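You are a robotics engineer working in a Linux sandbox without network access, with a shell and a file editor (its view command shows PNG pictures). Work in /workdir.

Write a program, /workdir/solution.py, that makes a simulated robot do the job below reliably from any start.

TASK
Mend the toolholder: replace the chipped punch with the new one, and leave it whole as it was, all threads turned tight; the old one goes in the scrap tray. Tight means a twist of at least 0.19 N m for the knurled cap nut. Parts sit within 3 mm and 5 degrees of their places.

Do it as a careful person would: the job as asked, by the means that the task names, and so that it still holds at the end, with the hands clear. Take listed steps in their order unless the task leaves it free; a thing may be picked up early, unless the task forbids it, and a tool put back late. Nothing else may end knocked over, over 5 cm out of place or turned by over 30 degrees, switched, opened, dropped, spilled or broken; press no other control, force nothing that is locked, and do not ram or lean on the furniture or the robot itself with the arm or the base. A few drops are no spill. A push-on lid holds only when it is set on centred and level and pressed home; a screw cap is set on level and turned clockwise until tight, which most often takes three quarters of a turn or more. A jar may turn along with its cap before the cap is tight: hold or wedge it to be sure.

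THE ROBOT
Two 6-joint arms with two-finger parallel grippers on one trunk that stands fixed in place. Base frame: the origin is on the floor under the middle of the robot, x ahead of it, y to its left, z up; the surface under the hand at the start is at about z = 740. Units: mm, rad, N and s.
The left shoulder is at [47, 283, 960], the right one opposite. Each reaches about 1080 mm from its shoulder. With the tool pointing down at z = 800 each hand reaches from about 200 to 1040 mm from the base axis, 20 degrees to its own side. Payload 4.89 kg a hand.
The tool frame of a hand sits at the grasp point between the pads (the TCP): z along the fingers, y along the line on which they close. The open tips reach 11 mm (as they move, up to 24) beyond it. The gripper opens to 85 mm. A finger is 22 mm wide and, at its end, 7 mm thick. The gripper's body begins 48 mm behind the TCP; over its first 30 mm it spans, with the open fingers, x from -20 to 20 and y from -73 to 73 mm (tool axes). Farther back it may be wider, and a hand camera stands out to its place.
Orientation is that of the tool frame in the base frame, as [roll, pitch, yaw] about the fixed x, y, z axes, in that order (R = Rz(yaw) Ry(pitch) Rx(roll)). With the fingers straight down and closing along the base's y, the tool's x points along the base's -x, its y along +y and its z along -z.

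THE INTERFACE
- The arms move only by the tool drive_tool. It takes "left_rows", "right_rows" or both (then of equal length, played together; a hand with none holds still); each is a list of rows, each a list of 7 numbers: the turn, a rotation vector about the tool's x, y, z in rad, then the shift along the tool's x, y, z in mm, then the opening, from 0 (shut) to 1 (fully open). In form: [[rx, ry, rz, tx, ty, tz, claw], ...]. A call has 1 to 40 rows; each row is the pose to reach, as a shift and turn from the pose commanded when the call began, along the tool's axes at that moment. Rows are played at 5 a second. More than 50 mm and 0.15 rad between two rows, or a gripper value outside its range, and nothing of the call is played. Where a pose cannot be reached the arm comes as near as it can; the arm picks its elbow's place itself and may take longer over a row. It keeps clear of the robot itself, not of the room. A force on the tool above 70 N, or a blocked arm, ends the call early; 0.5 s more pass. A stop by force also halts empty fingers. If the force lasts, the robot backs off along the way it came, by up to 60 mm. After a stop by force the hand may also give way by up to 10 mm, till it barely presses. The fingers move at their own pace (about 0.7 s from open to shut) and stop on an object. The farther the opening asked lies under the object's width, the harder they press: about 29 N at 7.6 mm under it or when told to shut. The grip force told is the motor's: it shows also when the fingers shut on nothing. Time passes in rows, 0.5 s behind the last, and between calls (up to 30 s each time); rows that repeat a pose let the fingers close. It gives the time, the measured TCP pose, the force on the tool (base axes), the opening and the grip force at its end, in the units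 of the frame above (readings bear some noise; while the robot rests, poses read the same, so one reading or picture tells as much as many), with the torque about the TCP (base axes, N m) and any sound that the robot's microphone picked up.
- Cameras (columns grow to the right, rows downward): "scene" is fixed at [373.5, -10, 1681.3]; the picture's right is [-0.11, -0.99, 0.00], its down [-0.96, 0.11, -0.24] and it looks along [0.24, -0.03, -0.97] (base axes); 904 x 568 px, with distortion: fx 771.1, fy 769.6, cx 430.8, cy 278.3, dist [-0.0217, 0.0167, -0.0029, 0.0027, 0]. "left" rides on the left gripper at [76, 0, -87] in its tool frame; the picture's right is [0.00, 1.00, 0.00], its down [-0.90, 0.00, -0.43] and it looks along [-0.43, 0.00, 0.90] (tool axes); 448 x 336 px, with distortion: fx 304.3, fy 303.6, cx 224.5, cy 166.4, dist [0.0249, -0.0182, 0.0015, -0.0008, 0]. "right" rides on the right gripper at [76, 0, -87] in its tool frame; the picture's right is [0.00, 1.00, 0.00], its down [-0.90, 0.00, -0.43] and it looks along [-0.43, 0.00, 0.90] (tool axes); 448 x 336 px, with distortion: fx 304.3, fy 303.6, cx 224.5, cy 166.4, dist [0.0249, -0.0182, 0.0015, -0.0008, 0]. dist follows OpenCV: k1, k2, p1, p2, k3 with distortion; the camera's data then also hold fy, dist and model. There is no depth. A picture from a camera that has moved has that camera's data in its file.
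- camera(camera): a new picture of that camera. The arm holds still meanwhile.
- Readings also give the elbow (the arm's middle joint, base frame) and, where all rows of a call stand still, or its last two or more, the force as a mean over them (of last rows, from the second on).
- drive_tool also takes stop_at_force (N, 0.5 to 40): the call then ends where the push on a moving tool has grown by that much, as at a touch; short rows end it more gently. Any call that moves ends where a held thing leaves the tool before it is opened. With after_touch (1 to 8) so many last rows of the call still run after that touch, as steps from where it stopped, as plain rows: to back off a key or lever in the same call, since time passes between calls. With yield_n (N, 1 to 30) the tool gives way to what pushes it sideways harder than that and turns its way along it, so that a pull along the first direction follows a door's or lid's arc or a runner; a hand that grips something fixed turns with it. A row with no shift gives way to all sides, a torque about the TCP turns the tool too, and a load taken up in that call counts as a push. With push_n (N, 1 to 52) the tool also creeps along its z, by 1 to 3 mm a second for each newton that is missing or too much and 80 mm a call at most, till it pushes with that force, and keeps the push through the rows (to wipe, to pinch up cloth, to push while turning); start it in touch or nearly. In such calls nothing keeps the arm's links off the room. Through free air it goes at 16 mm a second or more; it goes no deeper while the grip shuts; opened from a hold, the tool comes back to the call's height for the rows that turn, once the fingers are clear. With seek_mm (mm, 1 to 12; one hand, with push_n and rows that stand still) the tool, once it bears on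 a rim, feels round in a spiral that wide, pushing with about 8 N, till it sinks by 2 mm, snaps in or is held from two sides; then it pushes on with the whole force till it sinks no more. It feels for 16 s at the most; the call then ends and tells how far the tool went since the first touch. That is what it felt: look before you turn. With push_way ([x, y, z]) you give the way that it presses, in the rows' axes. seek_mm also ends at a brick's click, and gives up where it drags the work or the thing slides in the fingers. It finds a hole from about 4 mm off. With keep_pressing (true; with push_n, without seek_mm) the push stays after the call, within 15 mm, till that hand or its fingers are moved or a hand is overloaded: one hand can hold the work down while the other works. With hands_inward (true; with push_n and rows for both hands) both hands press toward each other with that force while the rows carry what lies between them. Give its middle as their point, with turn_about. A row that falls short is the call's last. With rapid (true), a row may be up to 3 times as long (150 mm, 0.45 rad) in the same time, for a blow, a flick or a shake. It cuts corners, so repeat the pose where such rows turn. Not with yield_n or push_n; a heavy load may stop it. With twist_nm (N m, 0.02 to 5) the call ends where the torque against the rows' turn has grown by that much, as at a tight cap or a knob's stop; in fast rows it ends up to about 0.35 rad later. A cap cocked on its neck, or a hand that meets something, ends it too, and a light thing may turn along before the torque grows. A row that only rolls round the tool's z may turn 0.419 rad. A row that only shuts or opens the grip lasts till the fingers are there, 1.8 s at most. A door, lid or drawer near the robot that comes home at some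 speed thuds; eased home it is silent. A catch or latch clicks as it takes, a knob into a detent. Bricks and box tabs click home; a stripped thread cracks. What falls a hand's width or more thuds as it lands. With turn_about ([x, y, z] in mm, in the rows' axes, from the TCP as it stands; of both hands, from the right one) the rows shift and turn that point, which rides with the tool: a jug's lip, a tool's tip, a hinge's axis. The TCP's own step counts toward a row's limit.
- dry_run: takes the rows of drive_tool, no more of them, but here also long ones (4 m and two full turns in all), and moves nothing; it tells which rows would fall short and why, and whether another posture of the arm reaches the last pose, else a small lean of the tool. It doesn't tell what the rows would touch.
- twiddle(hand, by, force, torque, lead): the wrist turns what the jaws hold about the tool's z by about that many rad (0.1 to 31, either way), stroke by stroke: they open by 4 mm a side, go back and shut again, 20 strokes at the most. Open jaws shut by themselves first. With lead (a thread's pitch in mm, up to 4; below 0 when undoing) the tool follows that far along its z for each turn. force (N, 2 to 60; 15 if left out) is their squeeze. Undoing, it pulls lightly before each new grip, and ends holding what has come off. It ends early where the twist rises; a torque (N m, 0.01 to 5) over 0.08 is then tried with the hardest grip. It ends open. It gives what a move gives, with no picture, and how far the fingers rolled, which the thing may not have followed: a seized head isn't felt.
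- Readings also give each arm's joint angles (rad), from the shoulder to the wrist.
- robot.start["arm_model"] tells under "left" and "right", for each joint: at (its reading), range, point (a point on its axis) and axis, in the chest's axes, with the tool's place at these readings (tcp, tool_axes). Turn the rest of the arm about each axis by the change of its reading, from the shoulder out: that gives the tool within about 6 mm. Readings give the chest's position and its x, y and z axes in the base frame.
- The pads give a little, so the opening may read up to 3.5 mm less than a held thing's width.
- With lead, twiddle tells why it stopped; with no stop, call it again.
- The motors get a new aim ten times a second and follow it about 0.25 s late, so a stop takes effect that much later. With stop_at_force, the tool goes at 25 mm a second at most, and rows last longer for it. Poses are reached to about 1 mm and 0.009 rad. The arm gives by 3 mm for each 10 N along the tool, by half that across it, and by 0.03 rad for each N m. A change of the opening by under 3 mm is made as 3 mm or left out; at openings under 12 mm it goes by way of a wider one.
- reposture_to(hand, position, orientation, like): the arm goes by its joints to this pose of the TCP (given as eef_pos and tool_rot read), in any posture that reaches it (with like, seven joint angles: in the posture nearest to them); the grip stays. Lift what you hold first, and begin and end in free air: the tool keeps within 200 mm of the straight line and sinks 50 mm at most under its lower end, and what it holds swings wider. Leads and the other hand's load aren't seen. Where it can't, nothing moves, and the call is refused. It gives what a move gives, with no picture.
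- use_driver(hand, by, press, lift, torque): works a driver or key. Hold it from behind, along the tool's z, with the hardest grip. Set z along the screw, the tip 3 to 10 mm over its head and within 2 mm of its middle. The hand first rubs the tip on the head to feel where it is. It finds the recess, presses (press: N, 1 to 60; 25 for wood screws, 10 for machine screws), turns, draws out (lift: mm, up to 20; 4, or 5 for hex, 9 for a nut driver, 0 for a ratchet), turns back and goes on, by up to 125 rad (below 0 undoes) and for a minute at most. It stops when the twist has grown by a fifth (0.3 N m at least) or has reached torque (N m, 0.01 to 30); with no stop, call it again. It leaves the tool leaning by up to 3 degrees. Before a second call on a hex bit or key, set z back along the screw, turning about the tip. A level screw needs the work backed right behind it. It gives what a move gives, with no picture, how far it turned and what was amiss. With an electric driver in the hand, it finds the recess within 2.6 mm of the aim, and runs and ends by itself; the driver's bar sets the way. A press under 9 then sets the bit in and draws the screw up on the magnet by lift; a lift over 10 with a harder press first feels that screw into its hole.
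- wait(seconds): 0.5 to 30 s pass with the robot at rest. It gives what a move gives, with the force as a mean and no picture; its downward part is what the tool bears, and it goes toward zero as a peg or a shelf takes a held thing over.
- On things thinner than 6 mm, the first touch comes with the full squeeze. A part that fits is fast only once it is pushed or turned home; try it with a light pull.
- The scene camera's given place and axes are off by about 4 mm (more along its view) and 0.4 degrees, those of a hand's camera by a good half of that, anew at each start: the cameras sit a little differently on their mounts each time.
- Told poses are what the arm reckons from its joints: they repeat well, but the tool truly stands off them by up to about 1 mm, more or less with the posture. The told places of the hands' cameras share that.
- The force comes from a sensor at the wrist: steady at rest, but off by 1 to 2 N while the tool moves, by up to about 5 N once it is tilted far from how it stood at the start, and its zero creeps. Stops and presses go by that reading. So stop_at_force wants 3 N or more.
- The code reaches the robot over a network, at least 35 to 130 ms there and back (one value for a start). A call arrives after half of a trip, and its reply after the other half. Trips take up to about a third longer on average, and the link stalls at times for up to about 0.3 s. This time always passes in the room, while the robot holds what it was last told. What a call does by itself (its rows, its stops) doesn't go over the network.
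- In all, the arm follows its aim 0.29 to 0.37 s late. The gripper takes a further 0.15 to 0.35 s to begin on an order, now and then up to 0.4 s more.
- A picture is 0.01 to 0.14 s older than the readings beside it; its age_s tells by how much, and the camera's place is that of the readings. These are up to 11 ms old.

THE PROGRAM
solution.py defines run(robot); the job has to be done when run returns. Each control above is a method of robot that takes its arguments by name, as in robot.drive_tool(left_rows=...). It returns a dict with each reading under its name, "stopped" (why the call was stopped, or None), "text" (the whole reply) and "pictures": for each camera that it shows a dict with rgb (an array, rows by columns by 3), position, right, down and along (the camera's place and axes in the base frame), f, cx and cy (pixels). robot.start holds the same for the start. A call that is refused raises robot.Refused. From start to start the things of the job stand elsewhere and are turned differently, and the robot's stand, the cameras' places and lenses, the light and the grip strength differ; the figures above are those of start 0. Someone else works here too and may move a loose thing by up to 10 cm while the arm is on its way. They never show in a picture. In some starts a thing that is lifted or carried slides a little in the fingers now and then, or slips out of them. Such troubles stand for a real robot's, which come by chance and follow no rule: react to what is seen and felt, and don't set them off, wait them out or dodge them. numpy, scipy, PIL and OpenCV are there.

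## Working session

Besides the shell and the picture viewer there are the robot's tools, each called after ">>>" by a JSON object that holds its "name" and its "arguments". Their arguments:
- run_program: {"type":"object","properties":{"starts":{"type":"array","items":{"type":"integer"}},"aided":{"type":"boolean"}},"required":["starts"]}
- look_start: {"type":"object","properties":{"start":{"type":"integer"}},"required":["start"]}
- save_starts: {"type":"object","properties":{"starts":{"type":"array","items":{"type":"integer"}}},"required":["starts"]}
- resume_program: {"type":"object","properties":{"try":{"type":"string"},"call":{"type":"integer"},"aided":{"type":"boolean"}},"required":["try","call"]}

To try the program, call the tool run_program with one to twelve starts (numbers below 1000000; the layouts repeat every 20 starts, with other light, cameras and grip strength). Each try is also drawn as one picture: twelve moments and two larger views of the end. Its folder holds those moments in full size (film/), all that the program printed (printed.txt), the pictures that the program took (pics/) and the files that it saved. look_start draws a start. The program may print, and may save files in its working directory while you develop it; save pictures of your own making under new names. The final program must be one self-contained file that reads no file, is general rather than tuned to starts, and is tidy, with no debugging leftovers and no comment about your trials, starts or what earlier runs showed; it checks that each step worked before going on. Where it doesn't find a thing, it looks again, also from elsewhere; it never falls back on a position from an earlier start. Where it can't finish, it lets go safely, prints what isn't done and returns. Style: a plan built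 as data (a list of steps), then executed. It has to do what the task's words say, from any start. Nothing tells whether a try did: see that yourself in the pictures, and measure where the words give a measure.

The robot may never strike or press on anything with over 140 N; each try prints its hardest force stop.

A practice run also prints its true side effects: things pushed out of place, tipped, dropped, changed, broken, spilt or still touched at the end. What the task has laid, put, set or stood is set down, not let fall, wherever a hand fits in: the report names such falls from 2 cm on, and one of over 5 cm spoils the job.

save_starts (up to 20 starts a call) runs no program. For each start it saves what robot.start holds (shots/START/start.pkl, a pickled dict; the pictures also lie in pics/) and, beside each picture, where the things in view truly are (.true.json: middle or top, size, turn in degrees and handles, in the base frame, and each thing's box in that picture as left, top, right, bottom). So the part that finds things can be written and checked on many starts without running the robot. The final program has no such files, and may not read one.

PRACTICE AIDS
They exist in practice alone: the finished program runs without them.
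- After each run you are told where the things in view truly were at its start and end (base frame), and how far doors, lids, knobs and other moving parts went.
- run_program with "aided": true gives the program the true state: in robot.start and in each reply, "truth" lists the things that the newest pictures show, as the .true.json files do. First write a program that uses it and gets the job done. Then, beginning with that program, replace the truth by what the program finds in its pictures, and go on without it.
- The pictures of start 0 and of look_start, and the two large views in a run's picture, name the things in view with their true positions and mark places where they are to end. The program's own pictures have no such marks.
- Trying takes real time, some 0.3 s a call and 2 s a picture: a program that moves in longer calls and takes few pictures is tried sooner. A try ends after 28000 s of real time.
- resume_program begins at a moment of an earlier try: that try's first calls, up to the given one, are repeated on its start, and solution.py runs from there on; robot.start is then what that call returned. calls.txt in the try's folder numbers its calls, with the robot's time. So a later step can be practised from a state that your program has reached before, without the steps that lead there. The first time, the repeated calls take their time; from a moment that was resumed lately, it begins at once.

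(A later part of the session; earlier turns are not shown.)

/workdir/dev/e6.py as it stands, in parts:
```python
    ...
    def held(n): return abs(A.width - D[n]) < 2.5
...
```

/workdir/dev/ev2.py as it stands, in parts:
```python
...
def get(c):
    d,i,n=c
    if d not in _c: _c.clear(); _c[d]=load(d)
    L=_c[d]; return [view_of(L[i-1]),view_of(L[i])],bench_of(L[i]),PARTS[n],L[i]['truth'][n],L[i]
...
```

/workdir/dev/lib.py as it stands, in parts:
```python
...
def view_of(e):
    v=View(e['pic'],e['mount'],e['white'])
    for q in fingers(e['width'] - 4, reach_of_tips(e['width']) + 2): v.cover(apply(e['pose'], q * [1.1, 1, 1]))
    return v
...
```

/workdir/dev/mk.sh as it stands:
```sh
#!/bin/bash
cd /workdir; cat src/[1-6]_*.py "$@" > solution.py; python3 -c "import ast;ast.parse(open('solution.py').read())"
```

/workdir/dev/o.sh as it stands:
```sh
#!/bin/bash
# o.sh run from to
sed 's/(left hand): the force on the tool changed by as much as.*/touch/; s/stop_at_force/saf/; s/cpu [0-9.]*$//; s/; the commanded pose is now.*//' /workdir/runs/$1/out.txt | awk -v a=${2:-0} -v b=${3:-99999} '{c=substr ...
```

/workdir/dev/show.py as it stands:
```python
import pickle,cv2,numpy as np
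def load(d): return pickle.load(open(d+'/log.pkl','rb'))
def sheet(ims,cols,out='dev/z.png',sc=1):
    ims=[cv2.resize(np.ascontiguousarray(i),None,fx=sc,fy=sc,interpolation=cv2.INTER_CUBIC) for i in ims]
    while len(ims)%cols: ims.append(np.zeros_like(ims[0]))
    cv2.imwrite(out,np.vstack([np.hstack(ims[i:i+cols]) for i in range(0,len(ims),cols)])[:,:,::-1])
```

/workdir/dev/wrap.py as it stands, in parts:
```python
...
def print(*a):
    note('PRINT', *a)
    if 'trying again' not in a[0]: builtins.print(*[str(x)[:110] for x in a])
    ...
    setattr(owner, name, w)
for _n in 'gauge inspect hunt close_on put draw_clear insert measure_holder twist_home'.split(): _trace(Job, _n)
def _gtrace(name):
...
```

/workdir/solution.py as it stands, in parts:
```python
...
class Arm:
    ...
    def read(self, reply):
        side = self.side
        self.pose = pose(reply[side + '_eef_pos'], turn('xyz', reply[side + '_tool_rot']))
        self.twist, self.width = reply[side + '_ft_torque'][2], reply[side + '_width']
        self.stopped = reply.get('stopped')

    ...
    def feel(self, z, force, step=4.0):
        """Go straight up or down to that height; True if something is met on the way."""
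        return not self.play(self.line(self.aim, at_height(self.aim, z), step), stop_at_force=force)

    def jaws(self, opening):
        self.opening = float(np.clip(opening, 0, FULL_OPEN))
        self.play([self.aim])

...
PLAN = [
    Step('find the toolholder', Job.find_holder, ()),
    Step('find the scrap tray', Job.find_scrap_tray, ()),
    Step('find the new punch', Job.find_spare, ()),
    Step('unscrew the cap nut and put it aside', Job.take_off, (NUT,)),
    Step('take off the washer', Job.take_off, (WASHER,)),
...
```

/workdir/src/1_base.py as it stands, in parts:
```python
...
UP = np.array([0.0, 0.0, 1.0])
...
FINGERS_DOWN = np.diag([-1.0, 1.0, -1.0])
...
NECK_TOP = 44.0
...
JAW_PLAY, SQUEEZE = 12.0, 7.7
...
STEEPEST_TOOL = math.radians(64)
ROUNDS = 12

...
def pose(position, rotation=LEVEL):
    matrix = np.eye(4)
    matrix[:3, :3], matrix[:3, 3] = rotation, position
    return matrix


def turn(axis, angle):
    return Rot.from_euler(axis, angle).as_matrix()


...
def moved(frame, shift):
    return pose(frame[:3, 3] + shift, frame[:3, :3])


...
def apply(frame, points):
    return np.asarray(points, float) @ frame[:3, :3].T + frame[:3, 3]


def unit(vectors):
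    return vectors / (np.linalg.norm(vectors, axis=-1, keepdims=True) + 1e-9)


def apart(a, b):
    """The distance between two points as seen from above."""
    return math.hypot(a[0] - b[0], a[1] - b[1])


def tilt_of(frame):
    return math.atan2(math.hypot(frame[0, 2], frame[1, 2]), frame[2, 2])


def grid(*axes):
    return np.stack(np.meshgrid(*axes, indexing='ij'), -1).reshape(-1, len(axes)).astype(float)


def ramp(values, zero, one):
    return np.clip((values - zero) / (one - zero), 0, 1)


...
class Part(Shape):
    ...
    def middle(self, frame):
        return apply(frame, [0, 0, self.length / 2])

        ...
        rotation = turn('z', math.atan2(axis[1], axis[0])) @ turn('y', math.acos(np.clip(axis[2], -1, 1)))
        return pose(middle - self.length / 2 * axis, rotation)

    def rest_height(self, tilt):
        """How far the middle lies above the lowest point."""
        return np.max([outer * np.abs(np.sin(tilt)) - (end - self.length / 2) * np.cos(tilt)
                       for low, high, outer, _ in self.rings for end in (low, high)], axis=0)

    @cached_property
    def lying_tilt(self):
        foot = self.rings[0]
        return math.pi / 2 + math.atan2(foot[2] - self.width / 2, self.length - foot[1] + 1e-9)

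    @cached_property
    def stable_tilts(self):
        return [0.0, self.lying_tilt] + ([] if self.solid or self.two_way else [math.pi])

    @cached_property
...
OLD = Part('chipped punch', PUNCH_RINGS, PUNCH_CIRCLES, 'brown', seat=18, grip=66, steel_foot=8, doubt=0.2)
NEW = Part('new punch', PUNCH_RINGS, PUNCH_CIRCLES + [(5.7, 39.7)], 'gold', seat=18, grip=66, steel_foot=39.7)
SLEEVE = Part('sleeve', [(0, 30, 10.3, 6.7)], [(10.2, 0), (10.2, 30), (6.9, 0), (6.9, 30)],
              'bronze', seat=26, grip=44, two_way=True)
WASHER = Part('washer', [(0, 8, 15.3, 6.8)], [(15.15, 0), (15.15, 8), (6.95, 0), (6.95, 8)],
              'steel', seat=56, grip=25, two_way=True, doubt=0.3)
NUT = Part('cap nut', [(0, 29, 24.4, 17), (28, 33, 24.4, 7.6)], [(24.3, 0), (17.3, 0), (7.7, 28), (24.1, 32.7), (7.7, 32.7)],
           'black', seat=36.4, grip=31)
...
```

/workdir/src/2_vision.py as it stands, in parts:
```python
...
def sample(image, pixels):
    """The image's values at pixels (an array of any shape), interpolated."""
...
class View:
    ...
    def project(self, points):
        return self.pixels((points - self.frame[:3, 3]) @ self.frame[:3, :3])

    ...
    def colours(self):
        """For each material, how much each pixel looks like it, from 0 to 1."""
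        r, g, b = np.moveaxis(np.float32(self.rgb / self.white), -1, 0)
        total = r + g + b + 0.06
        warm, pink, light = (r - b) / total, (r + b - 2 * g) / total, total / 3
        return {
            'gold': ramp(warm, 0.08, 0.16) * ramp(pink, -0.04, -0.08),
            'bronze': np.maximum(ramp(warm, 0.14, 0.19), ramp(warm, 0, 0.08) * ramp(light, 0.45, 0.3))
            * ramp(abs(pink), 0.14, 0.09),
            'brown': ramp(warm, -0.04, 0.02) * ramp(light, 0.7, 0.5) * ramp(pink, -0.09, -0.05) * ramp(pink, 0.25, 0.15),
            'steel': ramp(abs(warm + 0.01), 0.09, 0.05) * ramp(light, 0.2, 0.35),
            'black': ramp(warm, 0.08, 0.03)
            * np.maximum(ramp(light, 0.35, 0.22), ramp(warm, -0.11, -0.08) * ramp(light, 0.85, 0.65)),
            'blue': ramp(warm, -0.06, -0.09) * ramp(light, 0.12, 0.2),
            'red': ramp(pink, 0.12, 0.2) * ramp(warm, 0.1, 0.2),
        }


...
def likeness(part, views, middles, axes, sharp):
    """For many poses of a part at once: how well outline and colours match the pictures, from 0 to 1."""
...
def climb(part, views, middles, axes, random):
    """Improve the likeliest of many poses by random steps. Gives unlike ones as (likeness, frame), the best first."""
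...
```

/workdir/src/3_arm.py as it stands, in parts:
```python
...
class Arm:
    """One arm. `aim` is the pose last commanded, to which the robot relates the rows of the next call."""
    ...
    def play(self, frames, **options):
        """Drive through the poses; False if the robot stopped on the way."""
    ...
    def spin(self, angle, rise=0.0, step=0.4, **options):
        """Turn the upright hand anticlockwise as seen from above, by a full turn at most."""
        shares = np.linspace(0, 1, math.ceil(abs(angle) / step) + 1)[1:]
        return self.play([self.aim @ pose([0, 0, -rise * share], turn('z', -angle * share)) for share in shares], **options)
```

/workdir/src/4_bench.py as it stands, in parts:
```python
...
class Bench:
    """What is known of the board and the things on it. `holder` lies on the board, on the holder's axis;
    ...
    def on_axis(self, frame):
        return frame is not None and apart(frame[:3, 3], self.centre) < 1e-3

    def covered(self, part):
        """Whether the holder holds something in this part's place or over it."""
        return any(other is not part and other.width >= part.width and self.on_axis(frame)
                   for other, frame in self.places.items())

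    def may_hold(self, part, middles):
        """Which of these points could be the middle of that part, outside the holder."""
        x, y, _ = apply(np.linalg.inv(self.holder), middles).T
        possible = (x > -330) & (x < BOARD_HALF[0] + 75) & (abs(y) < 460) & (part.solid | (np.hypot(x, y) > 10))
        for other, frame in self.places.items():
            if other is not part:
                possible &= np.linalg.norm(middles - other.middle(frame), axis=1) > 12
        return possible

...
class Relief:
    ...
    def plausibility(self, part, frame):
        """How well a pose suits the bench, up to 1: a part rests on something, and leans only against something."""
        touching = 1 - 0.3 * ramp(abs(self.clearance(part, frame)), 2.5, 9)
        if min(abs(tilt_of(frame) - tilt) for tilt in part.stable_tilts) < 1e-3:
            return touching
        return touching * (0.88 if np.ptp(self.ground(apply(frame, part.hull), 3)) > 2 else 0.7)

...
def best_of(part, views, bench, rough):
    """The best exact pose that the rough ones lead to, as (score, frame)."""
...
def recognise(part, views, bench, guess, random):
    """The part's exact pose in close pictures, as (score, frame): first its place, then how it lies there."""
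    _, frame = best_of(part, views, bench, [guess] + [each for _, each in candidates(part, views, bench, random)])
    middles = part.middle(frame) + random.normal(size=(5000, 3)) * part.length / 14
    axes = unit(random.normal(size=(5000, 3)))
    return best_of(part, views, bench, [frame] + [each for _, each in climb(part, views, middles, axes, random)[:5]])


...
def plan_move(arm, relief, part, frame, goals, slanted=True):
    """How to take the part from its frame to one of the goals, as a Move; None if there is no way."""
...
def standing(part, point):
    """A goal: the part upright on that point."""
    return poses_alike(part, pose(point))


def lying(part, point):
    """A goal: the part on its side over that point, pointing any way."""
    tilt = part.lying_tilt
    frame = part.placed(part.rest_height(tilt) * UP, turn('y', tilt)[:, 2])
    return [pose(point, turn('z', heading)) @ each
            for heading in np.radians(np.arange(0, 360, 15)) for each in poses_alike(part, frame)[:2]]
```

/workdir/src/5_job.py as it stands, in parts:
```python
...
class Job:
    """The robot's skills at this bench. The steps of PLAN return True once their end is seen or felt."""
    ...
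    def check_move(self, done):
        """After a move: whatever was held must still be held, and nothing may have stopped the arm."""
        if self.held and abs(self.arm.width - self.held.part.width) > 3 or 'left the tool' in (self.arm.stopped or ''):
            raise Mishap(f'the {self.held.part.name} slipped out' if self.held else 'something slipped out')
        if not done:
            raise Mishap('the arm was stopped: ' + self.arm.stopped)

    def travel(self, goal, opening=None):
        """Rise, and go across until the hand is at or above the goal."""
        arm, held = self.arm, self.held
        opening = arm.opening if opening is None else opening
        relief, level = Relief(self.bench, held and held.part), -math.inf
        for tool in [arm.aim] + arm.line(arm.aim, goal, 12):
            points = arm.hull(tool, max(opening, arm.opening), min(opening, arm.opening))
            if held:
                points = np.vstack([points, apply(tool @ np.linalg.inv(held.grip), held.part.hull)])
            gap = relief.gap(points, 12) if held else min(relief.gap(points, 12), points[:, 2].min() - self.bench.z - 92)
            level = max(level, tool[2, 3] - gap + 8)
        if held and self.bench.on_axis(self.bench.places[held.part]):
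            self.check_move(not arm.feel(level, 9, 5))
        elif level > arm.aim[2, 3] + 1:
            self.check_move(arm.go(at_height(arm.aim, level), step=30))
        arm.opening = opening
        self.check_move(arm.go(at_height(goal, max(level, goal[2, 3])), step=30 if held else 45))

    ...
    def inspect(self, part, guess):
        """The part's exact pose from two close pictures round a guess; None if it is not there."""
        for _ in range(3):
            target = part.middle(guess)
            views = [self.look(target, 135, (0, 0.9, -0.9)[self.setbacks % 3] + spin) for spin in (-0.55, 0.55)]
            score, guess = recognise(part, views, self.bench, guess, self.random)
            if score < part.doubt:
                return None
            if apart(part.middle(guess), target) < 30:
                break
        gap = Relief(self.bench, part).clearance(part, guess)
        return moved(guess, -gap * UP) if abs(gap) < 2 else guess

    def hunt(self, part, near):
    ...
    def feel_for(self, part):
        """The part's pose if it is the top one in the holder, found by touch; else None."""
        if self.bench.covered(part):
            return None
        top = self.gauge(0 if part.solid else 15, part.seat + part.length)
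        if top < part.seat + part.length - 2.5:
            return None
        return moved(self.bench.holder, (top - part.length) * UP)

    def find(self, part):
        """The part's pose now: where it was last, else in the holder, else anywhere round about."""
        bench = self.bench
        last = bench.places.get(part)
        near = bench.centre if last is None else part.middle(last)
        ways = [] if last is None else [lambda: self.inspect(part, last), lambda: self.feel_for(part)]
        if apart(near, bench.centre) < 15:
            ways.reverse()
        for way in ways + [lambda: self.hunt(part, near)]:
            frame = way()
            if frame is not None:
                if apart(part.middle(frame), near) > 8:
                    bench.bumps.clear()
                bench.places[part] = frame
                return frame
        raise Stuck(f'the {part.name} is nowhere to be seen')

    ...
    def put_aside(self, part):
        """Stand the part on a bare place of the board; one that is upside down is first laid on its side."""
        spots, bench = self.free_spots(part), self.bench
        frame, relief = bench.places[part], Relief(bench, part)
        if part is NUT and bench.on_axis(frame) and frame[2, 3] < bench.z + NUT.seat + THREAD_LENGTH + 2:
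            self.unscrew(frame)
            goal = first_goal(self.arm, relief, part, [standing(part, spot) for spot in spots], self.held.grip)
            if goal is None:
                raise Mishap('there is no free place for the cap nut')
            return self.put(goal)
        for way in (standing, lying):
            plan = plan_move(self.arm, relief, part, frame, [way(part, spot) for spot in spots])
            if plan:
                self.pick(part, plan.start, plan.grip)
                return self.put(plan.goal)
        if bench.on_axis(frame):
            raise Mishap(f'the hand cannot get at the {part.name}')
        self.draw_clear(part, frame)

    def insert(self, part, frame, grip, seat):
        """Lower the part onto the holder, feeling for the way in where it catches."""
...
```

```bash
cd /workdir && dev/o.sh 013_start18 51 95 | cut -c1-130; dev/o.sh 013_start6 50 66 | cut -c1-130;  dev/o.sh 013_start9 120 137 | cut -c1-190; cat > dev/t7.py <<'E'
from lib import *
ims=[]
for d,calls in (('013_start18',(58,90,166)),('013_start9',(129,131,137))):
    L=load('runs/'+d)
    for c in calls:
        e=min(L,key=lambda e:abs(e['call']-c)); ims.append(e['pic']['rgb']); print(e['call'],e['truth'].get('cap nut' if '18' in d else 'chipped punch'))
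sheet(ims,3,sc=1)
E
python3 dev/t7.py
```

```text
[52 110]    drive 12 {'saf': 9} [608.9, 10.0, 882.4] F [0.7, -0.3, -2.5] tw -0.02 w 48.3  
[52 110] INJECT drop cap nut 2
[53 111]    drive 3 {} [600.1, 20.6, 882.8] F [0.2, -0.2, 0.0] tw 0.0 w 57.3 the held thing left the tool 
[53 111] PRINT unscrew the cap nut and put it aside: the cap nut slipped out; trying again
[54 113]    drive 1 {} [600.1, 20.6, 882.7] F [0.0, -0.3, 0.1] tw 0.0 w 61.1  
[57 119]    drive 15 {'saf': 4} [609.3, 9.8, 877.6] F [-0.2, -0.6, 2.5] tw 0.02 w 14.7 stopped in row 3 touch
[57 119] gauge 15 69.40 -> 102.10  
[61 125]    drive 4 {'saf': 6} [609.0, 10.9, 852.4] F [0.1, 0.7, 1.6] tw 0.02 w 61.1  
[62 126]    drive 1 {} [609.9, 12.4, 855.2] F [-1.0, 7.9, 9.5] tw 0.0 w 50.9  
[62 126] close_on cap nut [609.3   9.9 820.5] t0 -> None  
[63 127]    drive 7 {'saf': 9} [609.3, 9.7, 870.5] F [-0.4, -0.7, 0.0] tw -0.02 w 38.4 stopped in row 5 (left hand): the held thin
[63 127] PRINT unscrew the cap nut and put it aside: the cap nut slipped out; trying again
[64 129]    drive 1 {} [609.1, 10.2, 871.0] F [-0.1, -0.4, 0.1] tw -0.01 w 60.8  
[67 133]    drive 14 {'saf': 4} [609.4, 9.8, 876.8] F [0.1, -0.3, 1.3] tw 0.01 w 15.2 stopped in row 4 touch
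[67 133] gauge 15 69.40 -> 101.30  
[71 138]    drive 4 {'saf': 6} [609.3, 10.2, 852.3] F [-0.3, 1.6, 3.1] tw 0.02 w 62.1  
[72 140]    drive 1 {} [610.5, 12.4, 855.2] F [-0.9, 8.9, 10.9] tw 0.01 w 50.4  
[72 140] close_on cap nut [609.2   9.6 819.7] t0 -> None  
[73 141]    drive 8 {'saf': 9} [609.5, 9.5, 871.2] F [0.3, 0.2, -0.2] tw -0.01 w 38.1 stopped in row 5 (left hand): the held thing
[73 141] PRINT unscrew the cap nut and put it aside: the cap nut slipped out; trying again
[74 142]    drive 1 {} [609.4, 9.3, 871.1] F [0.2, -0.1, -0.2] tw -0.01 w 60.8  
[77 146]    drive 14 {'saf': 4} [609.6, 9.1, 877.2] F [0.1, -0.2, 1.9] tw 0.02 w 14.7 stopped in row 4 touch
[77 146] gauge 15 69.40 -> 101.70  
[81 152]    drive 4 {'saf': 6} [610.1, 9.9, 852.1] F [-0.4, 0.6, 2.5] tw 0.01 w 61.6  
[82 153]    drive 1 {} [610.6, 12.2, 855.2] F [-0.8, 8.2, 11.0] tw -0.01 w 50.9  
[82 153] close_on cap nut [609.6   9.6 820.1] t0 -> None  
[83 154]    drive 8 {'saf': 9} [608.9, 9.5, 871.7] F [0.2, 0.2, 0.3] tw 0.0 w 37.1 stopped in row 5 (left hand): the held thing le
[83 154] PRINT unscrew the cap nut and put it aside: the cap nut slipped out; trying again
[84 156]    drive 1 {} [609.1, 9.6, 871.7] F [0.1, 0.2, 0.4] tw 0.0 w 61.1  
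[87 160]    drive 14 {'saf': 4} [609.5, 9.3, 876.8] F [0.2, -0.3, 1.8] tw 0.0 w 14.7 stopped in row 4 touch
[87 160] gauge 15 69.40 -> 101.30  
[91 165]    drive 4 {'saf': 6} [609.7, 10.0, 851.1] F [-0.3, 0.9, 1.3] tw 0.01 w 61.6  
[92 166]    drive 1 {} [609.9, 12.0, 854.1] F [-1.4, 6.8, 8.0] tw -0.01 w 51.5  
[92 166] PRINT unscrew the cap nut and put it aside: the jaws did not close on the cap nut; trying again
[93 169]    drive 1 {} [610.0, 12.7, 855.8] F [0.1, -0.4, 0.0] tw 0.01 w 63.7  
[50 102]    drive 1 {} [660.3, -40.1, 825.2] F [1.8, 1.2, 0.8] tw -0.01 w 48.8  
[50 102] close_on cap nut [659.8 -40.6 794.1] t0 -> None  
[51 106] INJECT drop cap nut 8
[52 109]    drive 9 {'saf': 9} [659.9, -40.8, 864.9] F [-0.4, -0.7, 0.0] tw 0.0 w 57.2 the held thing left the tool 
[52 109] PRINT unscrew the cap nut and put it aside: the cap nut slipped out; trying again
[53 111]    drive 1 {} [659.9, -40.8, 864.9] F [-0.6, -0.8, 0.2] tw 0.0 w 61.6  
[56 120]    drive 14 {'saf': 4} [659.2, -40.6, 851.7] F [-0.4, -0.6, 1.4] tw 0.02 w 14.4 stopped in row 12 touch
[56 120] gauge 15 69.40 -> 75.50  
[61 131]    drive 10 {'saf': 6} [659.7, -40.5, 825.0] F [-0.3, -0.7, 1.1] tw 0.02 w 61.2  
[62 133]    drive 1 {} [659.9, -40.1, 825.0] F [0.3, -1.0, 1.1] tw 0.01 w 48.4  
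[62 133] close_on cap nut [659.6 -40.7 794.6] t0 -> None  
[64 138]    drive 12 {'saf': 9} [660.0, -40.6, 826.6] F [1.0, -0.2, -0.8] tw 0.03 w 48.8 stopped in row 3 touch
[64 138] PRINT unscrew the cap nut and put it aside: the arm was stopped: stopped in row 3 touch
[65 139]    drive 40 {'saf': 5} [660.0, -40.6, 826.6] F [-0.7, -1.5, 1.1] tw 0.03 w 48.8 stopped in row 3 touch
[66 141]    drive 1 {} [660.0, -40.6, 826.6] F [-0.4, -1.1, 0.4] tw 0.01 w 61.6  
[120 238]    drive 11 {'saf': 6} [592.3, 15.1, 829.5] F [0.0, -1.8, -0.5] tw 0.19 w 24.4  
[121 240]    drive 1 {} [592.2, 15.1, 829.5] F [-0.1, -1.9, -0.6] tw 0.19 w 12.0  
[121 240] close_on chipped punch [610.1  10.5 770. ] t0 -> None  
[121 240] INJECT drop chipped punch 6
[122 242]    drive 7 {'saf': 9} [591.9, 15.1, 856.1] F [0.6, -1.5, -1.3] tw 0.14 w 20.0 the held thing left the tool 
[122 242] PRINT lay the chipped punch in the scrap tray: the chipped punch slipped out; trying again
[123 244]    drive 1 {} [591.9, 15.1, 856.1] F [0.6, -1.5, -1.3] tw 0.14 w 24.1  
[126 250]    drive 7 {'saf': 4} [610.8, 10.6, 860.3] F [0.4, 0.2, 0.3] tw 0.03 w 0.0  
[126 250] gauge 0 92 -> 0.00  
[131 257] candidates chipped punch 2 -> ((0.33, [823.4  33.5 755. ] t93), (0.32, [779.5 -75.4 752.6] t90), (0.30, [770.2 -68.3 762.9] t63))
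[131 257] recognise chipped punch 2 -> (0.15, [768.1 -73.5 762.4] t99)
[131 257] inspect chipped punch [610.1  10.5 769.9] t0 -> None  
[133 259] candidates chipped punch 1 -> ((0.43, [613.3   9.2 768.9] t16), (0.42, [666.9 -13.  758.9] t39), (0.40, [765.3 -58.5 769.6] t112))
[137 265] candidates chipped punch 2 -> ((0.35, [816.2  37.  760. ] t99), (0.33, [766.3 -72.6 763.6] t100))
[137 265] recognise chipped punch 2 -> (0.20, [800.1  44.7 776.4] t112)
[137 265] inspect chipped punch [613.3   9.2 768.9] t16 -> None  
59 {'name': 'knurled cap nut', 'centre': [615.0, 14.0, 829.0], 'size': [49.0, 49.0, 33.0], 'yaw': 9.0, 'tilt': 36, 'foot_top_z': [795.0, 862.0]}
89 {'name': 'knurled cap nut', 'centre': [614.0, 15.0, 829.0], 'size': [49.0, 49.0, 33.0], 'yaw': 27.0, 'tilt': 39, 'foot_top_z': [796.0, 861.0]}
162 {'name': 'knurled cap nut', 'centre': [611.0, 15.0, 828.0], 'size': [49.0, 49.0, 33.0], 'yaw': 53.0, 'tilt': 40, 'foot_top_z': [794.0, 862.0]}
129 {'name': 'chipped punch', 'centre': [619.0, 4.0, 813.0], 'size': [21.0, 21.0, 74.0], 'yaw': -88.0, 'tilt': 19, 'foot_top_z': [773.0, 853.0]}
131 {'name': 'chipped punch', 'centre': [619.0, 4.0, 813.0], 'size': [21.0, 21.0, 74.0], 'yaw': -88.0, 'tilt': 19, 'foot_top_z': [773.0, 853.0]}
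137 {'name': 'chipped punch', 'centre': [619.0, 4.0, 813.0], 'size': [21.0, 21.0, 74.0], 'yaw': -88.0, 'tilt': 19, 'foot_top_z': [773.0, 853.0]}
```

View /workdir/dev/z.png

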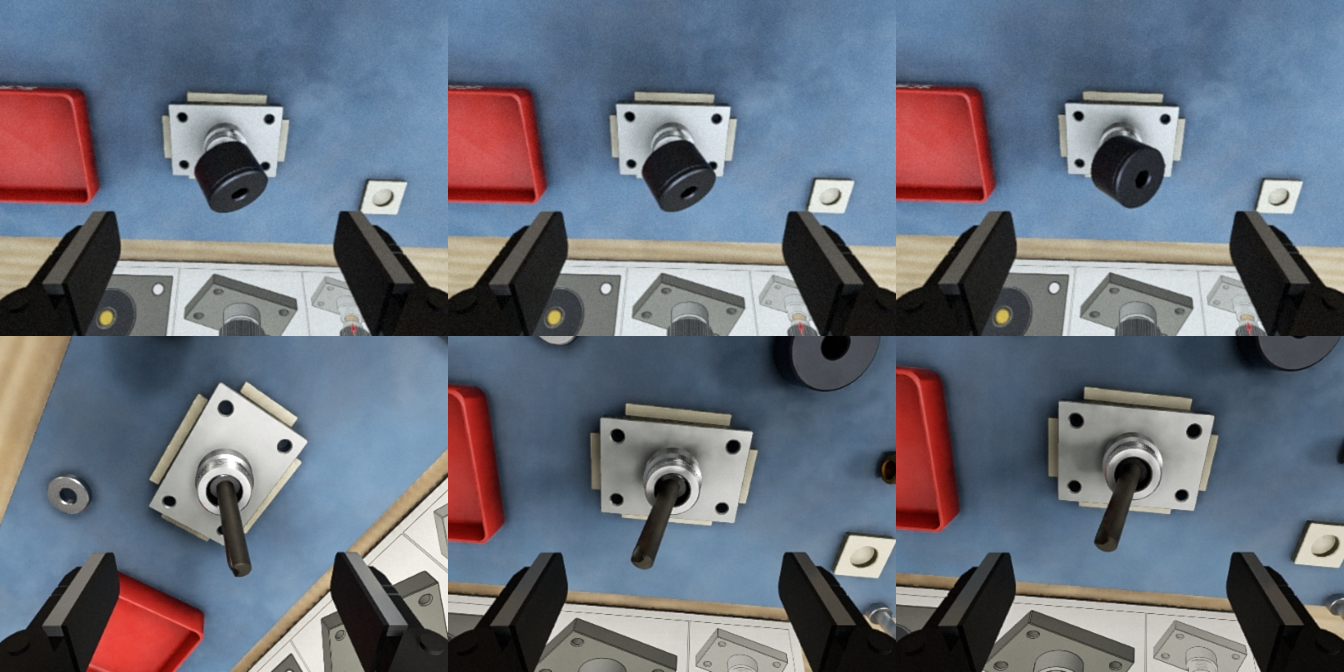

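```bash
cd /workdir && dev/o.sh 013_start6 66 108 | grep -vE "drive 1 |close_on" | cut -c1-130; cat > dev/t10.py <<'E'
from ev2 import *
import matplotlib
E
cat > dev/t10.py <<'E'
from ev2 import *
def feats(rgb,white):
    r,g,b=(rgb/white).T; total=r+g+b+0.06
    return np.column_stack([(r-b)/total,(r+b-2*g)/total,total/3])
def q(x): return ' | '.join(' '.join('%5.2f'%v for v in np.percentile(x[:,k],[5,25,50,75,95])) for k in range(3))
for d in sorted(glob.glob('runs/01[2-3]_*')):
    L=load(d); last=None
    for e in L:
        T=e['truth'].get('chipped punch')
        if not T or 'chipped punch' not in e['seen'] or not e.get('asks') or e['asks'][-1][:2]!=('recognise','chipped punch') or T['centre']==last: continue
        last=T['centre']; v=view_of(e); C=np.array(T['centre'],float); t=math.radians(T['tilt'])
        ax=np.array([turn('yz',[t,h])[:,2] for h in np.radians(np.arange(0,360,2))]); A=ax[likeness(OLD,[v],np.tile(C,(len(ax),1)),ax,0).argmax()]
        side=unit(np.cross(A,v.frame[:3,3]-C)); g=grid(np.arange(-18,35,2),np.arange(-4,4.1,1))
        print(d[5:],e['call'],T['tilt'],q(feats(sample(v.rgb,v.project(C+g[:,:1]*A+g[:,1:]*side)),e['white'])))
        g=grid(np.arange(-128,-190,-3),np.arange(-100,100,4),[-12]); px=v.project(apply(e['holder'],g*[-1,1,1]+[4,0,0]))[:150]; ok=sample(v.clear,px)>0.9
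        if ok.sum()>20: print('      wood at edge  ',q(feats(sample(v.rgb,px[ok]),e['white'])))
E
python3 dev/t10.py
```

```text
[69 150]    drive 14 {'saf': 4} [659.7, -40.8, 851.6] F [-0.5, -0.7, 1.8] tw 0.0 w 15.2 stopped in row 12 touch
[69 150] gauge 15 69.40 -> 75.40  
[74 161]    drive 10 {'saf': 6} [659.4, -40.9, 825.6] F [-0.8, -0.9, 0.8] tw 0.02 w 61.2  
[77 168]    drive 12 {'saf': 9} [659.2, -40.3, 827.3] F [0.6, -0.3, 0.7] tw 0.05 w 48.8 stopped in row 3 touch
[77 168] PRINT unscrew the cap nut and put it aside: the arm was stopped: stopped in row 3 touch
[78 169]    drive 40 {'saf': 5} [659.2, -40.2, 827.3] F [-1.1, -1.3, 1.3] tw -0.01 w 48.8 stopped in row 3 touch
[82 179]    drive 14 {'saf': 4} [659.0, -40.9, 851.8] F [-0.5, -0.4, 1.2] tw 0.03 w 15.2 stopped in row 12 touch
[82 179] gauge 15 69.40 -> 75.60  
[87 191]    drive 9 {'saf': 6} [659.2, -41.6, 825.6] F [0.0, 0.0, 1.0] tw 0.01 w 61.2  
[90 197]    drive 12 {'saf': 9} [659.7, -41.5, 827.0] F [0.2, -0.4, 0.7] tw 0.02 w 48.8 stopped in row 3 touch
[90 197] PRINT unscrew the cap nut and put it aside: the arm was stopped: stopped in row 3 touch
[91 198]    drive 40 {'saf': 5} [659.8, -41.5, 827.0] F [-0.1, -0.6, 1.4] tw 0.01 w 48.8 stopped in row 3 touch
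[95 209]    drive 14 {'saf': 4} [659.1, -41.6, 851.7] F [-0.1, -1.0, 2.2] tw 0.01 w 14.8 stopped in row 12 touch
[95 209] gauge 15 69.40 -> 75.50  
[100 220]    drive 9 {'saf': 6} [658.6, -41.6, 825.5] F [-0.6, -0.5, 0.7] tw 0.02 w 61.2  
[103 229]    drive 12 {'saf': 9} [658.6, -41.0, 883.1] F [-0.5, -0.9, -2.2] tw -0.02 w 48.8  
[105 238]    drive 18 {'saf': 5} [573.8, 53.8, 792.9] F [-0.1, -0.6, -1.0] tw 0.01 w 48.8  
[106 240]    drive 13 {'saf': 4} [574.1, 53.6, 783.5] F [-0.2, -1.3, -1.6] tw 0.01 w 48.8 stopped in row 8 touch
[107 241] put [573.4  53.6 752.1] t0 -> None  
[107 241] == take off the washer
012_start1 118 94  0.06  0.07  0.09  0.15  0.31 | -0.00  0.01  0.03  0.08  0.23 |  0.17  0.24  0.36  0.45  0.56
      wood at edge   -0.15 -0.15 -0.14 -0.13 -0.12 |  0.01  0.02  0.02  0.02  0.03 |  0.69  0.69  0.70  0.71  0.71
012_start2 127 94  0.06  0.07  0.09  0.15  0.26 | -0.00  0.00  0.01  0.05  0.16 |  0.23  0.30  0.41  0.55  0.68
      wood at edge   -0.12 -0.10  0.15  0.31  0.44 | -0.15 -0.12 -0.02  0.00  0.02 |  0.38  0.65  0.78  0.83  0.84
012_start4 127 106 -0.07  0.04  0.05  0.06  0.09 | -0.02 -0.00  0.01  0.04  0.08 |  0.15  0.19  0.25  0.42  0.48
      wood at edge   -0.15 -0.14 -0.14 -0.13 -0.11 | -0.01 -0.00  0.00  0.01  0.01 |  0.68  0.70  0.72  0.74  0.76
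012_start4 152 94  0.05  0.07  0.09  0.20  0.42 | -0.00  0.01  0.04  0.13  0.37 |  0.12  0.18  0.32  0.42  0.60
      wood at edge   -0.15 -0.15 -0.14 -0.14 -0.13 | -0.00 -0.00  0.00  0.01  0.01 |  0.68  0.69  0.70  0.72  0.73
012_start5 137 94  0.08  0.10  0.14  0.20  0.30 | -0.01 -0.00  0.01  0.06  0.18 |  0.15  0.18  0.26  0.34  0.53
      wood at edge   -0.13 -0.13 -0.12 -0.08 -0.07 | -0.01 -0.00 -0.00  0.00  0.00 |  0.67  0.68  0.69  0.69  0.70
013_start6 157 94  0.07  0.09  0.15  0.21  0.43 | -0.00  0.01  0.04  0.08  0.28 |  0.15  0.23  0.28  0.42  0.63
013_start7 116 0  0.07  0.09  0.10  0.11  0.16 | -0.04 -0.03 -0.03 -0.02 -0.02 |  0.24  0.29  0.34  0.40  0.57
      wood at edge   -0.12 -0.11 -0.10 -0.09 -0.07 | -0.00  0.00  0.00  0.00  0.01 |  0.76  0.78  0.79  0.81  0.84
013_start7 133 94  0.06  0.08  0.12  0.27  0.53 | -0.01 -0.00  0.02  0.12  0.38 |  0.18  0.28  0.47  0.64  0.76
013_start9 131 19  0.05  0.06  0.07  0.10  0.15 | -0.03 -0.02 -0.01 -0.00  0.04 |  0.14  0.19  0.23  0.29  0.35
      wood at edge   -0.14 -0.14 -0.13 -0.12 -0.11 |  0.00  0.00  0.01  0.01  0.01 |  0.76  0.78  0.80  0.82  0.83
```

```bash
cd /workdir && sed -n '60,68p' runs/013_start6/calls.txt | cut -c1-260; cat > dev/x1.py <<'E'

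def run(robot):
    arm = Arm(robot, 'left'); arm.opening = NUT.width - SQUEEZE
    z0 = arm.pose[2, 3]; out = []
    for k in range(14):
        arm.spin(0.4, 1.5 * 0.4 / 6.28)
        r = robot.wait(seconds=0.5)
        z = arm.aim[2, 3]
        out.append('%.1f:z%.1f F%.1f t%.2f' % (0.4 * (k + 1), r['left_eef_pos'][2] - z0, r['left_force'][2], r['left_ft_torque'][2]))
    print(' | '.join(out))
    for k in range(8):
        arm.play([moved(arm.aim, 0.7 * UP)]); r = robot.wait(seconds=0.5)
        print('up %.1f F %s' % (r['left_eef_pos'][2] - z0, r['left_force']), end=' | ')
E
dev/mk.sh dev/x1.py
```

```text
60 128.4 s drive_tool
61 131.1 s drive_tool
62 133.4 s drive_tool
63 137.1 s drive_tool
64 138.3 s drive_tool
65 139.4 s drive_tool
66 140.7 s drive_tool
67 142.3 s drive_tool
68 146.8 s drive_tool
```

>>> {"name": "resume_program", "arguments": {"try": "013_start6", "call": 62, "aided": true}}

```text
start 6: the program ran to its end; ended at 177 s after 44 calls; force stops 0; side effects: holder nut is still touched; picture: runs/014_start6/film.png
truly, at the start (base frame, mm): punch middle [725.0, -50.0, 789.0], turned -1.0 degrees; knurled cap nut middle [660.0, -40.0, 805.0], turned -90.0 degrees; chipped punch middle [660.0, -40.0, 807.0], turned -90.0 degrees; holder scrap top [670.0, -235.0, 756.0], turned -90.0 degrees; scrap tray middle [670.0, -235.0, 766.0], turned -90.0 degrees; toolholder middle [660.0, -40.0, 774.0], turned -90.0 degrees; toolholder board middle [660.0, -40.0, 749.0], turned -90.0 degrees; cloth middle [576.0, -720.0, 761.0], its own corners [[486.0, -805.0, 750.0], [486.0, -699.0, 747.0], [654.0, -715.0, 741.0], [588.0, -823.0, 746.0]], 23% lying open
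truly, at the end (base frame, mm): punch middle [725.0, -50.0, 789.0], turned -1.0 degrees; knurled cap nut middle [660.0, -40.0, 817.0], turned 105.0 degrees; chipped punch middle [660.0, -40.0, 807.0], turned -90.0 degrees; holder scrap top [670.0, -235.0, 756.0], turned -90.0 degrees; toolholder middle [660.0, -40.0, 774.0], turned -89.0 degrees; toolholder board middle [660.0, -40.0, 749.0], turned -90.0 degrees; scrap tray middle [670.0, -235.0, 766.0], turned -90.0 degrees; toolholder leaflet middle [914.0, -49.0, 873.0], turned -88.0 degrees; cloth middle [576.0, -720.0, 761.0], its own corners [[486.0, -805.0, 750.0], [486.0, -699.0, 747.0], [654.0, -715.0, 741.0], [588.0, -823.0, 746.0]], 23% lying open
0.4:z0.3 F1.1 t-0.74 | 0.8:z0.2 F0.4 t-0.34 | 1.2:z0.0 F0.6 t-0.68 | 1.6:z0.3 F0.5 t-0.42 | 2.0:z0.4 F1.0 t-0.63 | 2.4:z0.4 F1.0 t-0.60 | 2.8:z0.5 F0.4 t-0.69 | 3.2:z0.5 F1.1 t-0.58 | 3.6:z0.9 F0.7 t-0.59 | 4.0:z1.0 F0.7 t-0.69 | 4.4:z1.2 F1.0 t-0.50 | 4.8:z0.9 F0.6 t-0.76 | 5.2:z1.1 F0.6 t-0.35 | 5.6:z1.4 F0.2 t-0.88
up 2.8 F [0.0, -1.2, -2.4] | up 2.8 F [-0.1, -0.9, -2.3] | up 3.9 F [-0.5, -0.6, -2.2] | up 5.0 F [-1.0, -0.6, -1.7] | up 5.1 F [-0.9, -0.6, -1.9] | up 6.3 F [-0.8, -0.6, -2.2] | up 6.3 F [-0.5, -0.6, -2.2] | up 7.5 F [-0.4, -0.9, -1.7] |
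```

```bash
cd /workdir && cat > dev/t10.py <<'E'
from ev2 import *
def feats(rgb,white):
    r,g,b=(rgb/white).T; total=r+g+b+0.06
    return np.column_stack([(r-b)/total-(r+b-2*g)/total,total/3])
def q(x): return ' | '.join(' '.join('%5.2f'%v for v in np.percentile(x[:,k],[5,25,50,75,95])) for k in range(2))
ims=[]
for d in sorted(glob.glob('runs/01[2-3]_*')):
    L=load(d); last=None; W=[]; S=[]
    for e in L[6::2]:
        v=view_of(e)
        g=grid(np.arange(140,150,2),np.arange(-200,200,4),[-12]); px=v.project(apply(e['holder'],g)); ok=sample(v.clear,px)>0.9
        if ok.sum()>20: W.append(feats(sample(v.rgb,px[ok]),e['white']))
    print(d[5:],'wood',q(np.vstack(W)))
for d,i in (('013_start9',131),('013_start9',137),('012_start4',127),('012_start4',136),('013_start7',116),('012_start5',137)):
    e=min(load('runs/'+d),key=lambda e:abs(e['call']-i)); v=view_of(e)
    r,g,b=np.moveaxis(v.rgb/v.white,-1,0); total=r+g+b+0.06; warm,pink,light=(r-b)/total,(r+b-2*g)/total,total/3
    new=ramp(warm,-0.02,0.03)*ramp(warm-pink+0.2*light,0.27,0.22)*ramp(light,0.8,0.6)*ramp(pink,-0.09,-0.05)*ramp(pink,0.3,0.15)
    ims+=[e['pic']['rgb']]+[np.dstack([np.uint8(255*m*v.clear)]*3) for m in (v.colours['brown'],new)]
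sheet(ims,6,sc=0.5)
E
python3 dev/t10.py
```

```text
012_start1 wood -0.15 -0.03  0.12  0.14  0.15 |  0.59  0.65  0.69  0.72  0.77
012_start2 wood -0.11  0.01  0.12  0.13  0.15 |  0.67  0.81  0.86  0.91  0.98
012_start4 wood -0.14 -0.03  0.10  0.13  0.15 |  0.43  0.55  0.61  0.65  0.71
012_start5 wood -0.11 -0.00  0.12  0.15  0.17 |  0.54  0.69  0.74  0.78  0.84
013_start18 wood  0.04  0.10  0.11  0.12  0.14 |  0.73  0.81  0.85  0.88  0.94
013_start6 wood  0.07  0.14  0.15  0.16  0.17 |  0.52  0.64  0.72  0.78  0.84
013_start7 wood -0.10  0.06  0.15  0.16  0.18 |  0.69  0.75  0.78  0.83  0.89
013_start9 wood -0.04  0.12  0.13  0.14  0.16 |  0.51  0.71  0.80  0.86  0.95
```

View /workdir/dev/z.png

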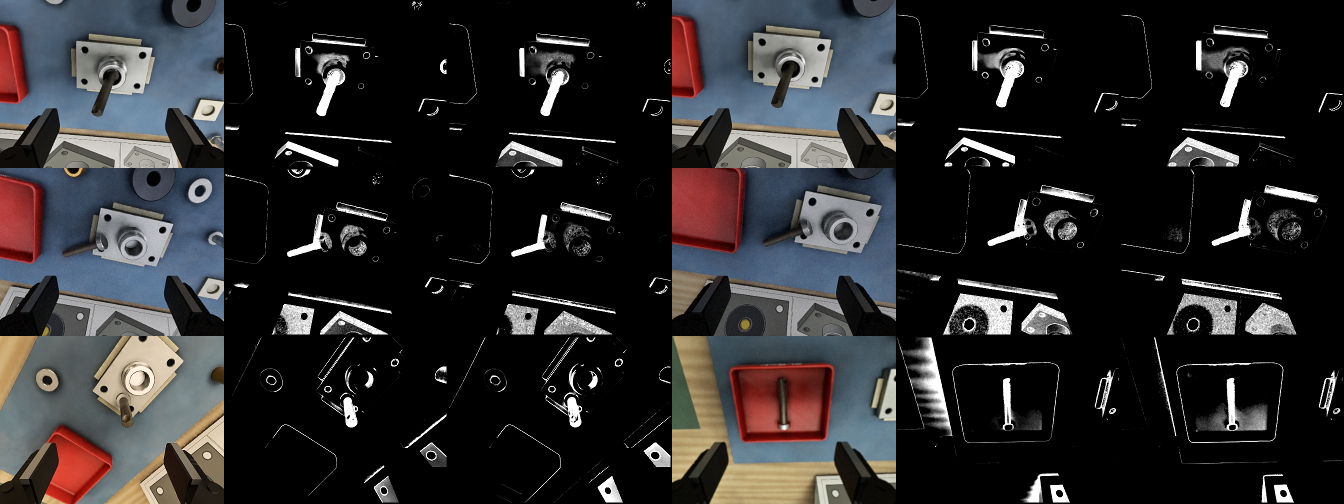

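```bash
cd /workdir && cat > dev/ed.py <<'E'
def edit(p, pairs):
    s=open(p).read()
    for a,b in pairs:
        if isinstance(a,tuple):
            i=s.index(a[0]); j=s.index(a[1],i); s=s[:i]+b+s[j:]
        else:
            assert a in s,(p,a); s=s.replace(a,b)
    open(p,'w').write(s)
E
python3 - <<'E'
import sys; sys.path.insert(0,'dev'); from ed import edit
edit('src/1_base.py',[("ROUNDS = 12","ROUNDS = 20")])
edit('src/2_vision.py',[(("            'brown':","            'steel':"),"""            'brown': ramp(warm, -0.03, 0.02) * ramp(warm - pink + 0.2 * light, 0.27, 0.22) * ramp(light, 0.75, 0.55)
            * ramp(abs(pink - 0.06), 0.17, 0.11),
""")])
edit('src/4_bench.py',[
("        x, y, _ = apply(np.linalg.inv(self.holder), middles).T\n","        x, y, z = apply(np.linalg.inv(self.holder), middles).T\n"),
("(part.solid | (np.hypot(x, y) > 10))","(part.solid | (np.hypot(x, y) > 10) | (z > 66))"),
("outside the holder.","unless it is seated in the holder."),
("        for other, frame in self.places.items():\n            if other is not part:\n                possible","        for other, frame in self.places.items():\n            if other is not part and (part.solid == other.solid or not self.on_axis(frame)):\n                possible"),
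(("    middles = part.middle(frame) + random.normal(size=(5000","Move = "),'''    rough = [frame]
    for centre in [frame] + [guess] * (np.linalg.norm(part.middle(guess) - part.middle(frame)) > 6):
        middles, axes = part.middle(centre) + 4 * random.normal(size=(5000, 3)), unit(random.normal(size=(5000, 3)))
        rough += [each for _, each in climb(part, views, middles, axes, random)[:4]]
    return best_of(part, views, bench, rough)


'''),
(("def lying(","    tilt = part.lying_tilt"),'''def lying(part, point, headings=range(0, 360, 15)):
    """A goal: the part on its side over that point, its top pointing to one of the headings (in degrees)."""
'''),
("np.radians(np.arange(0, 360, 15)) for each in poses_alike","np.radians(headings) for each in poses_alike"),
])
edit('src/5_job.py',[
(("        if held and self.bench.on_axis(self.bench.places[held.part]):","            self.check_move(not"),"        if held and level > arm.aim[2, 3]:\n"),
("if abs(gap) < 2 else guess","if abs(gap) < (4.5 if part.is_stable(guess) else 2) else guess"),
("        return moved(self.bench.holder, (top - part.length) * UP)\n",'''        frame = moved(self.bench.holder, (top - part.length) * UP)
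        hanging = None if part.solid or top < 84 else self.inspect(part, frame)
        return frame if hanging is None else hanging

    def straighten(self, part):
        """Pinch over the neck from two sides, which rights a punch that leans in the bore; then feel for it."""
        arm, bench = self.arm, self.bench
        if not part.solid or bench.covered(part):
            return None
        for heading in (0, math.pi / 2):
            tool = pose(bench.centre + (NECK_TOP + 31) * UP, turn('z', heading) @ bench.holder[:3, :3] @ FINGERS_DOWN)
            self.travel(tool, 66)
            if arm.feel(tool[2, 3], 5, 5):
                return None
            arm.jaws(part.width - SQUEEZE)
            caught = arm.width > part.width - 3
            arm.jaws(66)
            if not caught:
                return None
        return self.feel_for(part)
'''),
(("        ways = [] if last is None","            frame = way()"),'''        seen = [] if last is None else [lambda: self.inspect(part, last)]
        felt = [] if last is None else [lambda: self.feel_for(part), lambda: self.straighten(part)]
        for way in (felt + seen if apart(near, bench.centre) < 15 else seen + felt) + [lambda: self.hunt(part, near)]:
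'''),
('''"""Stand the part on a bare place of the board; one that is upside down is first laid on its side."""''','''"""Stand the part on a bare place of the board, or else lay it there so that it can be stood up next."""'''),
("        for way in (standing, lying):\n            plan = plan_move(self.arm, relief, part, frame, [way(part, spot) for spot in spots])",
 "        for goals in ([standing(part, spot) for spot in spots], [lying(part, spot, range(105, 256, 15)) for spot in spots]):\n            plan = plan_move(self.arm, relief, part, frame, goals)"),
])
edit('src/1_base.py',[("    @cached_property\n    def slices",'''    def is_stable(self, frame):
        return min(abs(tilt_of(frame) - tilt) for tilt in self.stable_tilts) < 1e-3

    @cached_property
    def slices''')])
edit('src/4_bench.py',[("        if min(abs(tilt_of(frame) - tilt) for tilt in part.stable_tilts) < 1e-3:","        if part.is_stable(frame):")])
edit('dev/wrap.py',[("put draw_clear","put draw_clear straighten")])
E
cat > dev/res.py <<'E'
"""res.py RUN CALL [last step]: solution.py that goes on from that call with the logged state."""
import sys,pickle,subprocess,re,numpy as np
run,call=sys.argv[1],int(sys.argv[2]); L=pickle.load(open(f'/workdir/runs/{run}/log.pkl','rb'))
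e=[e for e in L if e['call']>=call][0]
f=lambda a:'np.array(%r)'%(np.asarray(a).tolist(),)
open('/workdir/dev/x.py','w').write(f'''
_init = Job.__init__
def _resumed(self, robot):
    _init(self, robot); self.mount, self.white = {f(e['mount'])}, {f(e['white'])}
    self.bench = Bench({f(e['holder'])}); self.bench.tray = {f(e['tray'])}
    P = {{p.name: p for p in (OLD, NEW, SLEEVE, WASHER, NUT)}}
    self.bench.places = {{{", ".join("P[%r]: %s"%(n,f(m)) for n,m in e['places'].items())}}}
Job.__init__ = _resumed
_k = [s.words for s in PLAN].index({e['step']!r})
PLAN[:] = PLAN[_k:_k + {int(sys.argv[3]) if len(sys.argv)>3 else 99}]
''')
subprocess.run(['/workdir/dev/mk.sh','dev/wrap.py','dev/x.py']+sys.argv[4:]); print(e['step'])
E
python3 dev/ev2.py; python3 dev/res.py 013_start9 123 1
```

```text
lay the chipped punch in the scrap traymultiprocessing.pool.RemoteTraceback: 
"""
Traceback (most recent call last):
  File "/workdir/dev/ev2.py", line 30, in one
    s,f=recognise(part,views,bench,far,np.random.default_rng(0)); t0=time.process_time()-t0
        ~~~~~~~~~^^^^^^^^^^^^^^^^^^^^^^^^^^^^^^^^^^^^^^^^^^^^^^^
  File "/workdir/src/4_bench.py", line 135, in recognise
    for centre in [frame] + [guess] * (np.linalg.norm(part.middle(guess) - part.middle(frame)) > 6):
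                            ~~~~~~~~^~~~~~~~~~~~~~~~~~~~~~~~~~~~~~~~~~~~~~~~~~~~~~~~~~~~~~~~~~~~~~~
TypeError: can't multiply sequence by non-int of type 'numpy.bool'
"""

The above exception was the direct cause of the following exception:

Traceback (most recent call last):
  File "/workdir/dev/ev2.py", line 40, in <module>
    R=Pool(2).map(one,cs,chunksize=4)
TypeError: can't multiply sequence by non-int of type 'numpy.bool'
```

>>> {"name": "resume_program", "arguments": {"try": "013_start9", "call": 123, "aided": true}}

```text
start 9: the program crashed; ended at 318 s after 33 calls; force stops 0; side effects: none; picture: runs/015_start9/film.png
truly, at the start (base frame, mm): punch middle [732.0, 219.0, 789.0], turned 76.0 degrees; knurled cap nut middle [610.0, 10.0, 805.0], turned -90.0 degrees; chipped punch middle [610.0, 10.0, 807.0], turned -90.0 degrees; holder scrap top [620.0, -185.0, 756.0], turned -90.0 degrees; scrap tray middle [620.0, -185.0, 766.0], turned -90.0 degrees; toolholder leaflet middle [859.0, -58.0, 873.0], turned -90.0 degrees; toolholder middle [610.0, 10.0, 774.0], turned -90.0 degrees; toolholder board middle [610.0, 10.0, 749.0], turned -90.0 degrees
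truly, at the end (base frame, mm): punch middle [732.0, 219.0, 789.0], turned 76.0 degrees; clamping sleeve middle [589.0, 181.0, 763.0], turned -173.0 degrees; knurled cap nut middle [519.0, 90.0, 768.0], turned -29.0 degrees; chipped punch middle [620.0, -182.0, 765.0], turned 89.0 degrees; holder scrap top [620.0, -185.0, 756.0], turned -90.0 degrees; scrap tray middle [620.0, -185.0, 766.0], turned -90.0 degrees; toolholder middle [610.0, 10.0, 774.0], turned -89.0 degrees; toolholder board middle [610.0, 10.0, 749.0], turned -90.0 degrees; toolholder leaflet middle [859.0, -58.0, 873.0], turned -90.0 degrees; cloth middle [526.0, -670.0, 761.0], its own corners [[436.0, -755.0, 750.0], [436.0, -649.0, 747.0], [604.0, -665.0, 741.0], [538.0, -773.0, 746.0]], 23% lying open
Traceback (most recent call last):
  File "solution.py", line 1428, in run
    try: _run(_Robot(robot))
         ~~~~^^^^^^^^^^^^^^^
  File "solution.py", line 1360, in run
    carry_out(job, step)
    ~~~~~~~~~^^^^^^^^^^^
  File "solution.py", line 1410, in carry_out
    _S['job'] = job; _S['step'] = step.words; note('==', step.words); _co(job, step)
                                                                      ~~~^^^^^^^^^^^
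  File "solution.py", line 1347, in carry_out
    if step.action(job, *step.things):
       ~~~~~~~~~~~^^^^^^^^^^^^^^^^^^^
  File "solution.py", line 1277, in scrap
    frame = self.find(part)
  File "solution.py", line 1017, in find
    frame = way()
  File "solution.py", line 1014, in <lambda>
    seen = [] if last is None else [lambda: self.inspect(part, last)]
                                            ~~~~~~~~~~~~^^^^^^^^^^^^
  File "solution.py", line 1388, in w
    t = time.process_time(); r = fn(self, *a, **k)
                                 ~~^^^^^^^^^^^^^^^
  File "solution.py", line 962, in inspect
    score, guess = recognise(part, views, self.bench, guess, self.random)
                   ~~~~~~~~~^^^^^^^^^^^^^^^^^^^^^^^^^^^^^^^^^^^^^^^^^^^^^
  File "solution.py", line 1399, in w
    r = fn(part, views, *a); _LOG[-1].setdefault('asks', []).append((name, part.name, len(views), a[1] if name == 'recognise' else None))
  File "solution.py", line 766, in recognise
    for centre in [frame] + [guess] * (np.linalg.norm(part.middle(guess) - part.middle(frame)) > 6):
                            ~~~~~~~~^~~~~~~~~~~~~~~~~~~~~~~~~~~~~~~~~~~~~~~~~~~~~~~~~~~~~~~~~~~~~~~
TypeError: can't multiply sequence by non-int of type 'numpy.bool'
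```

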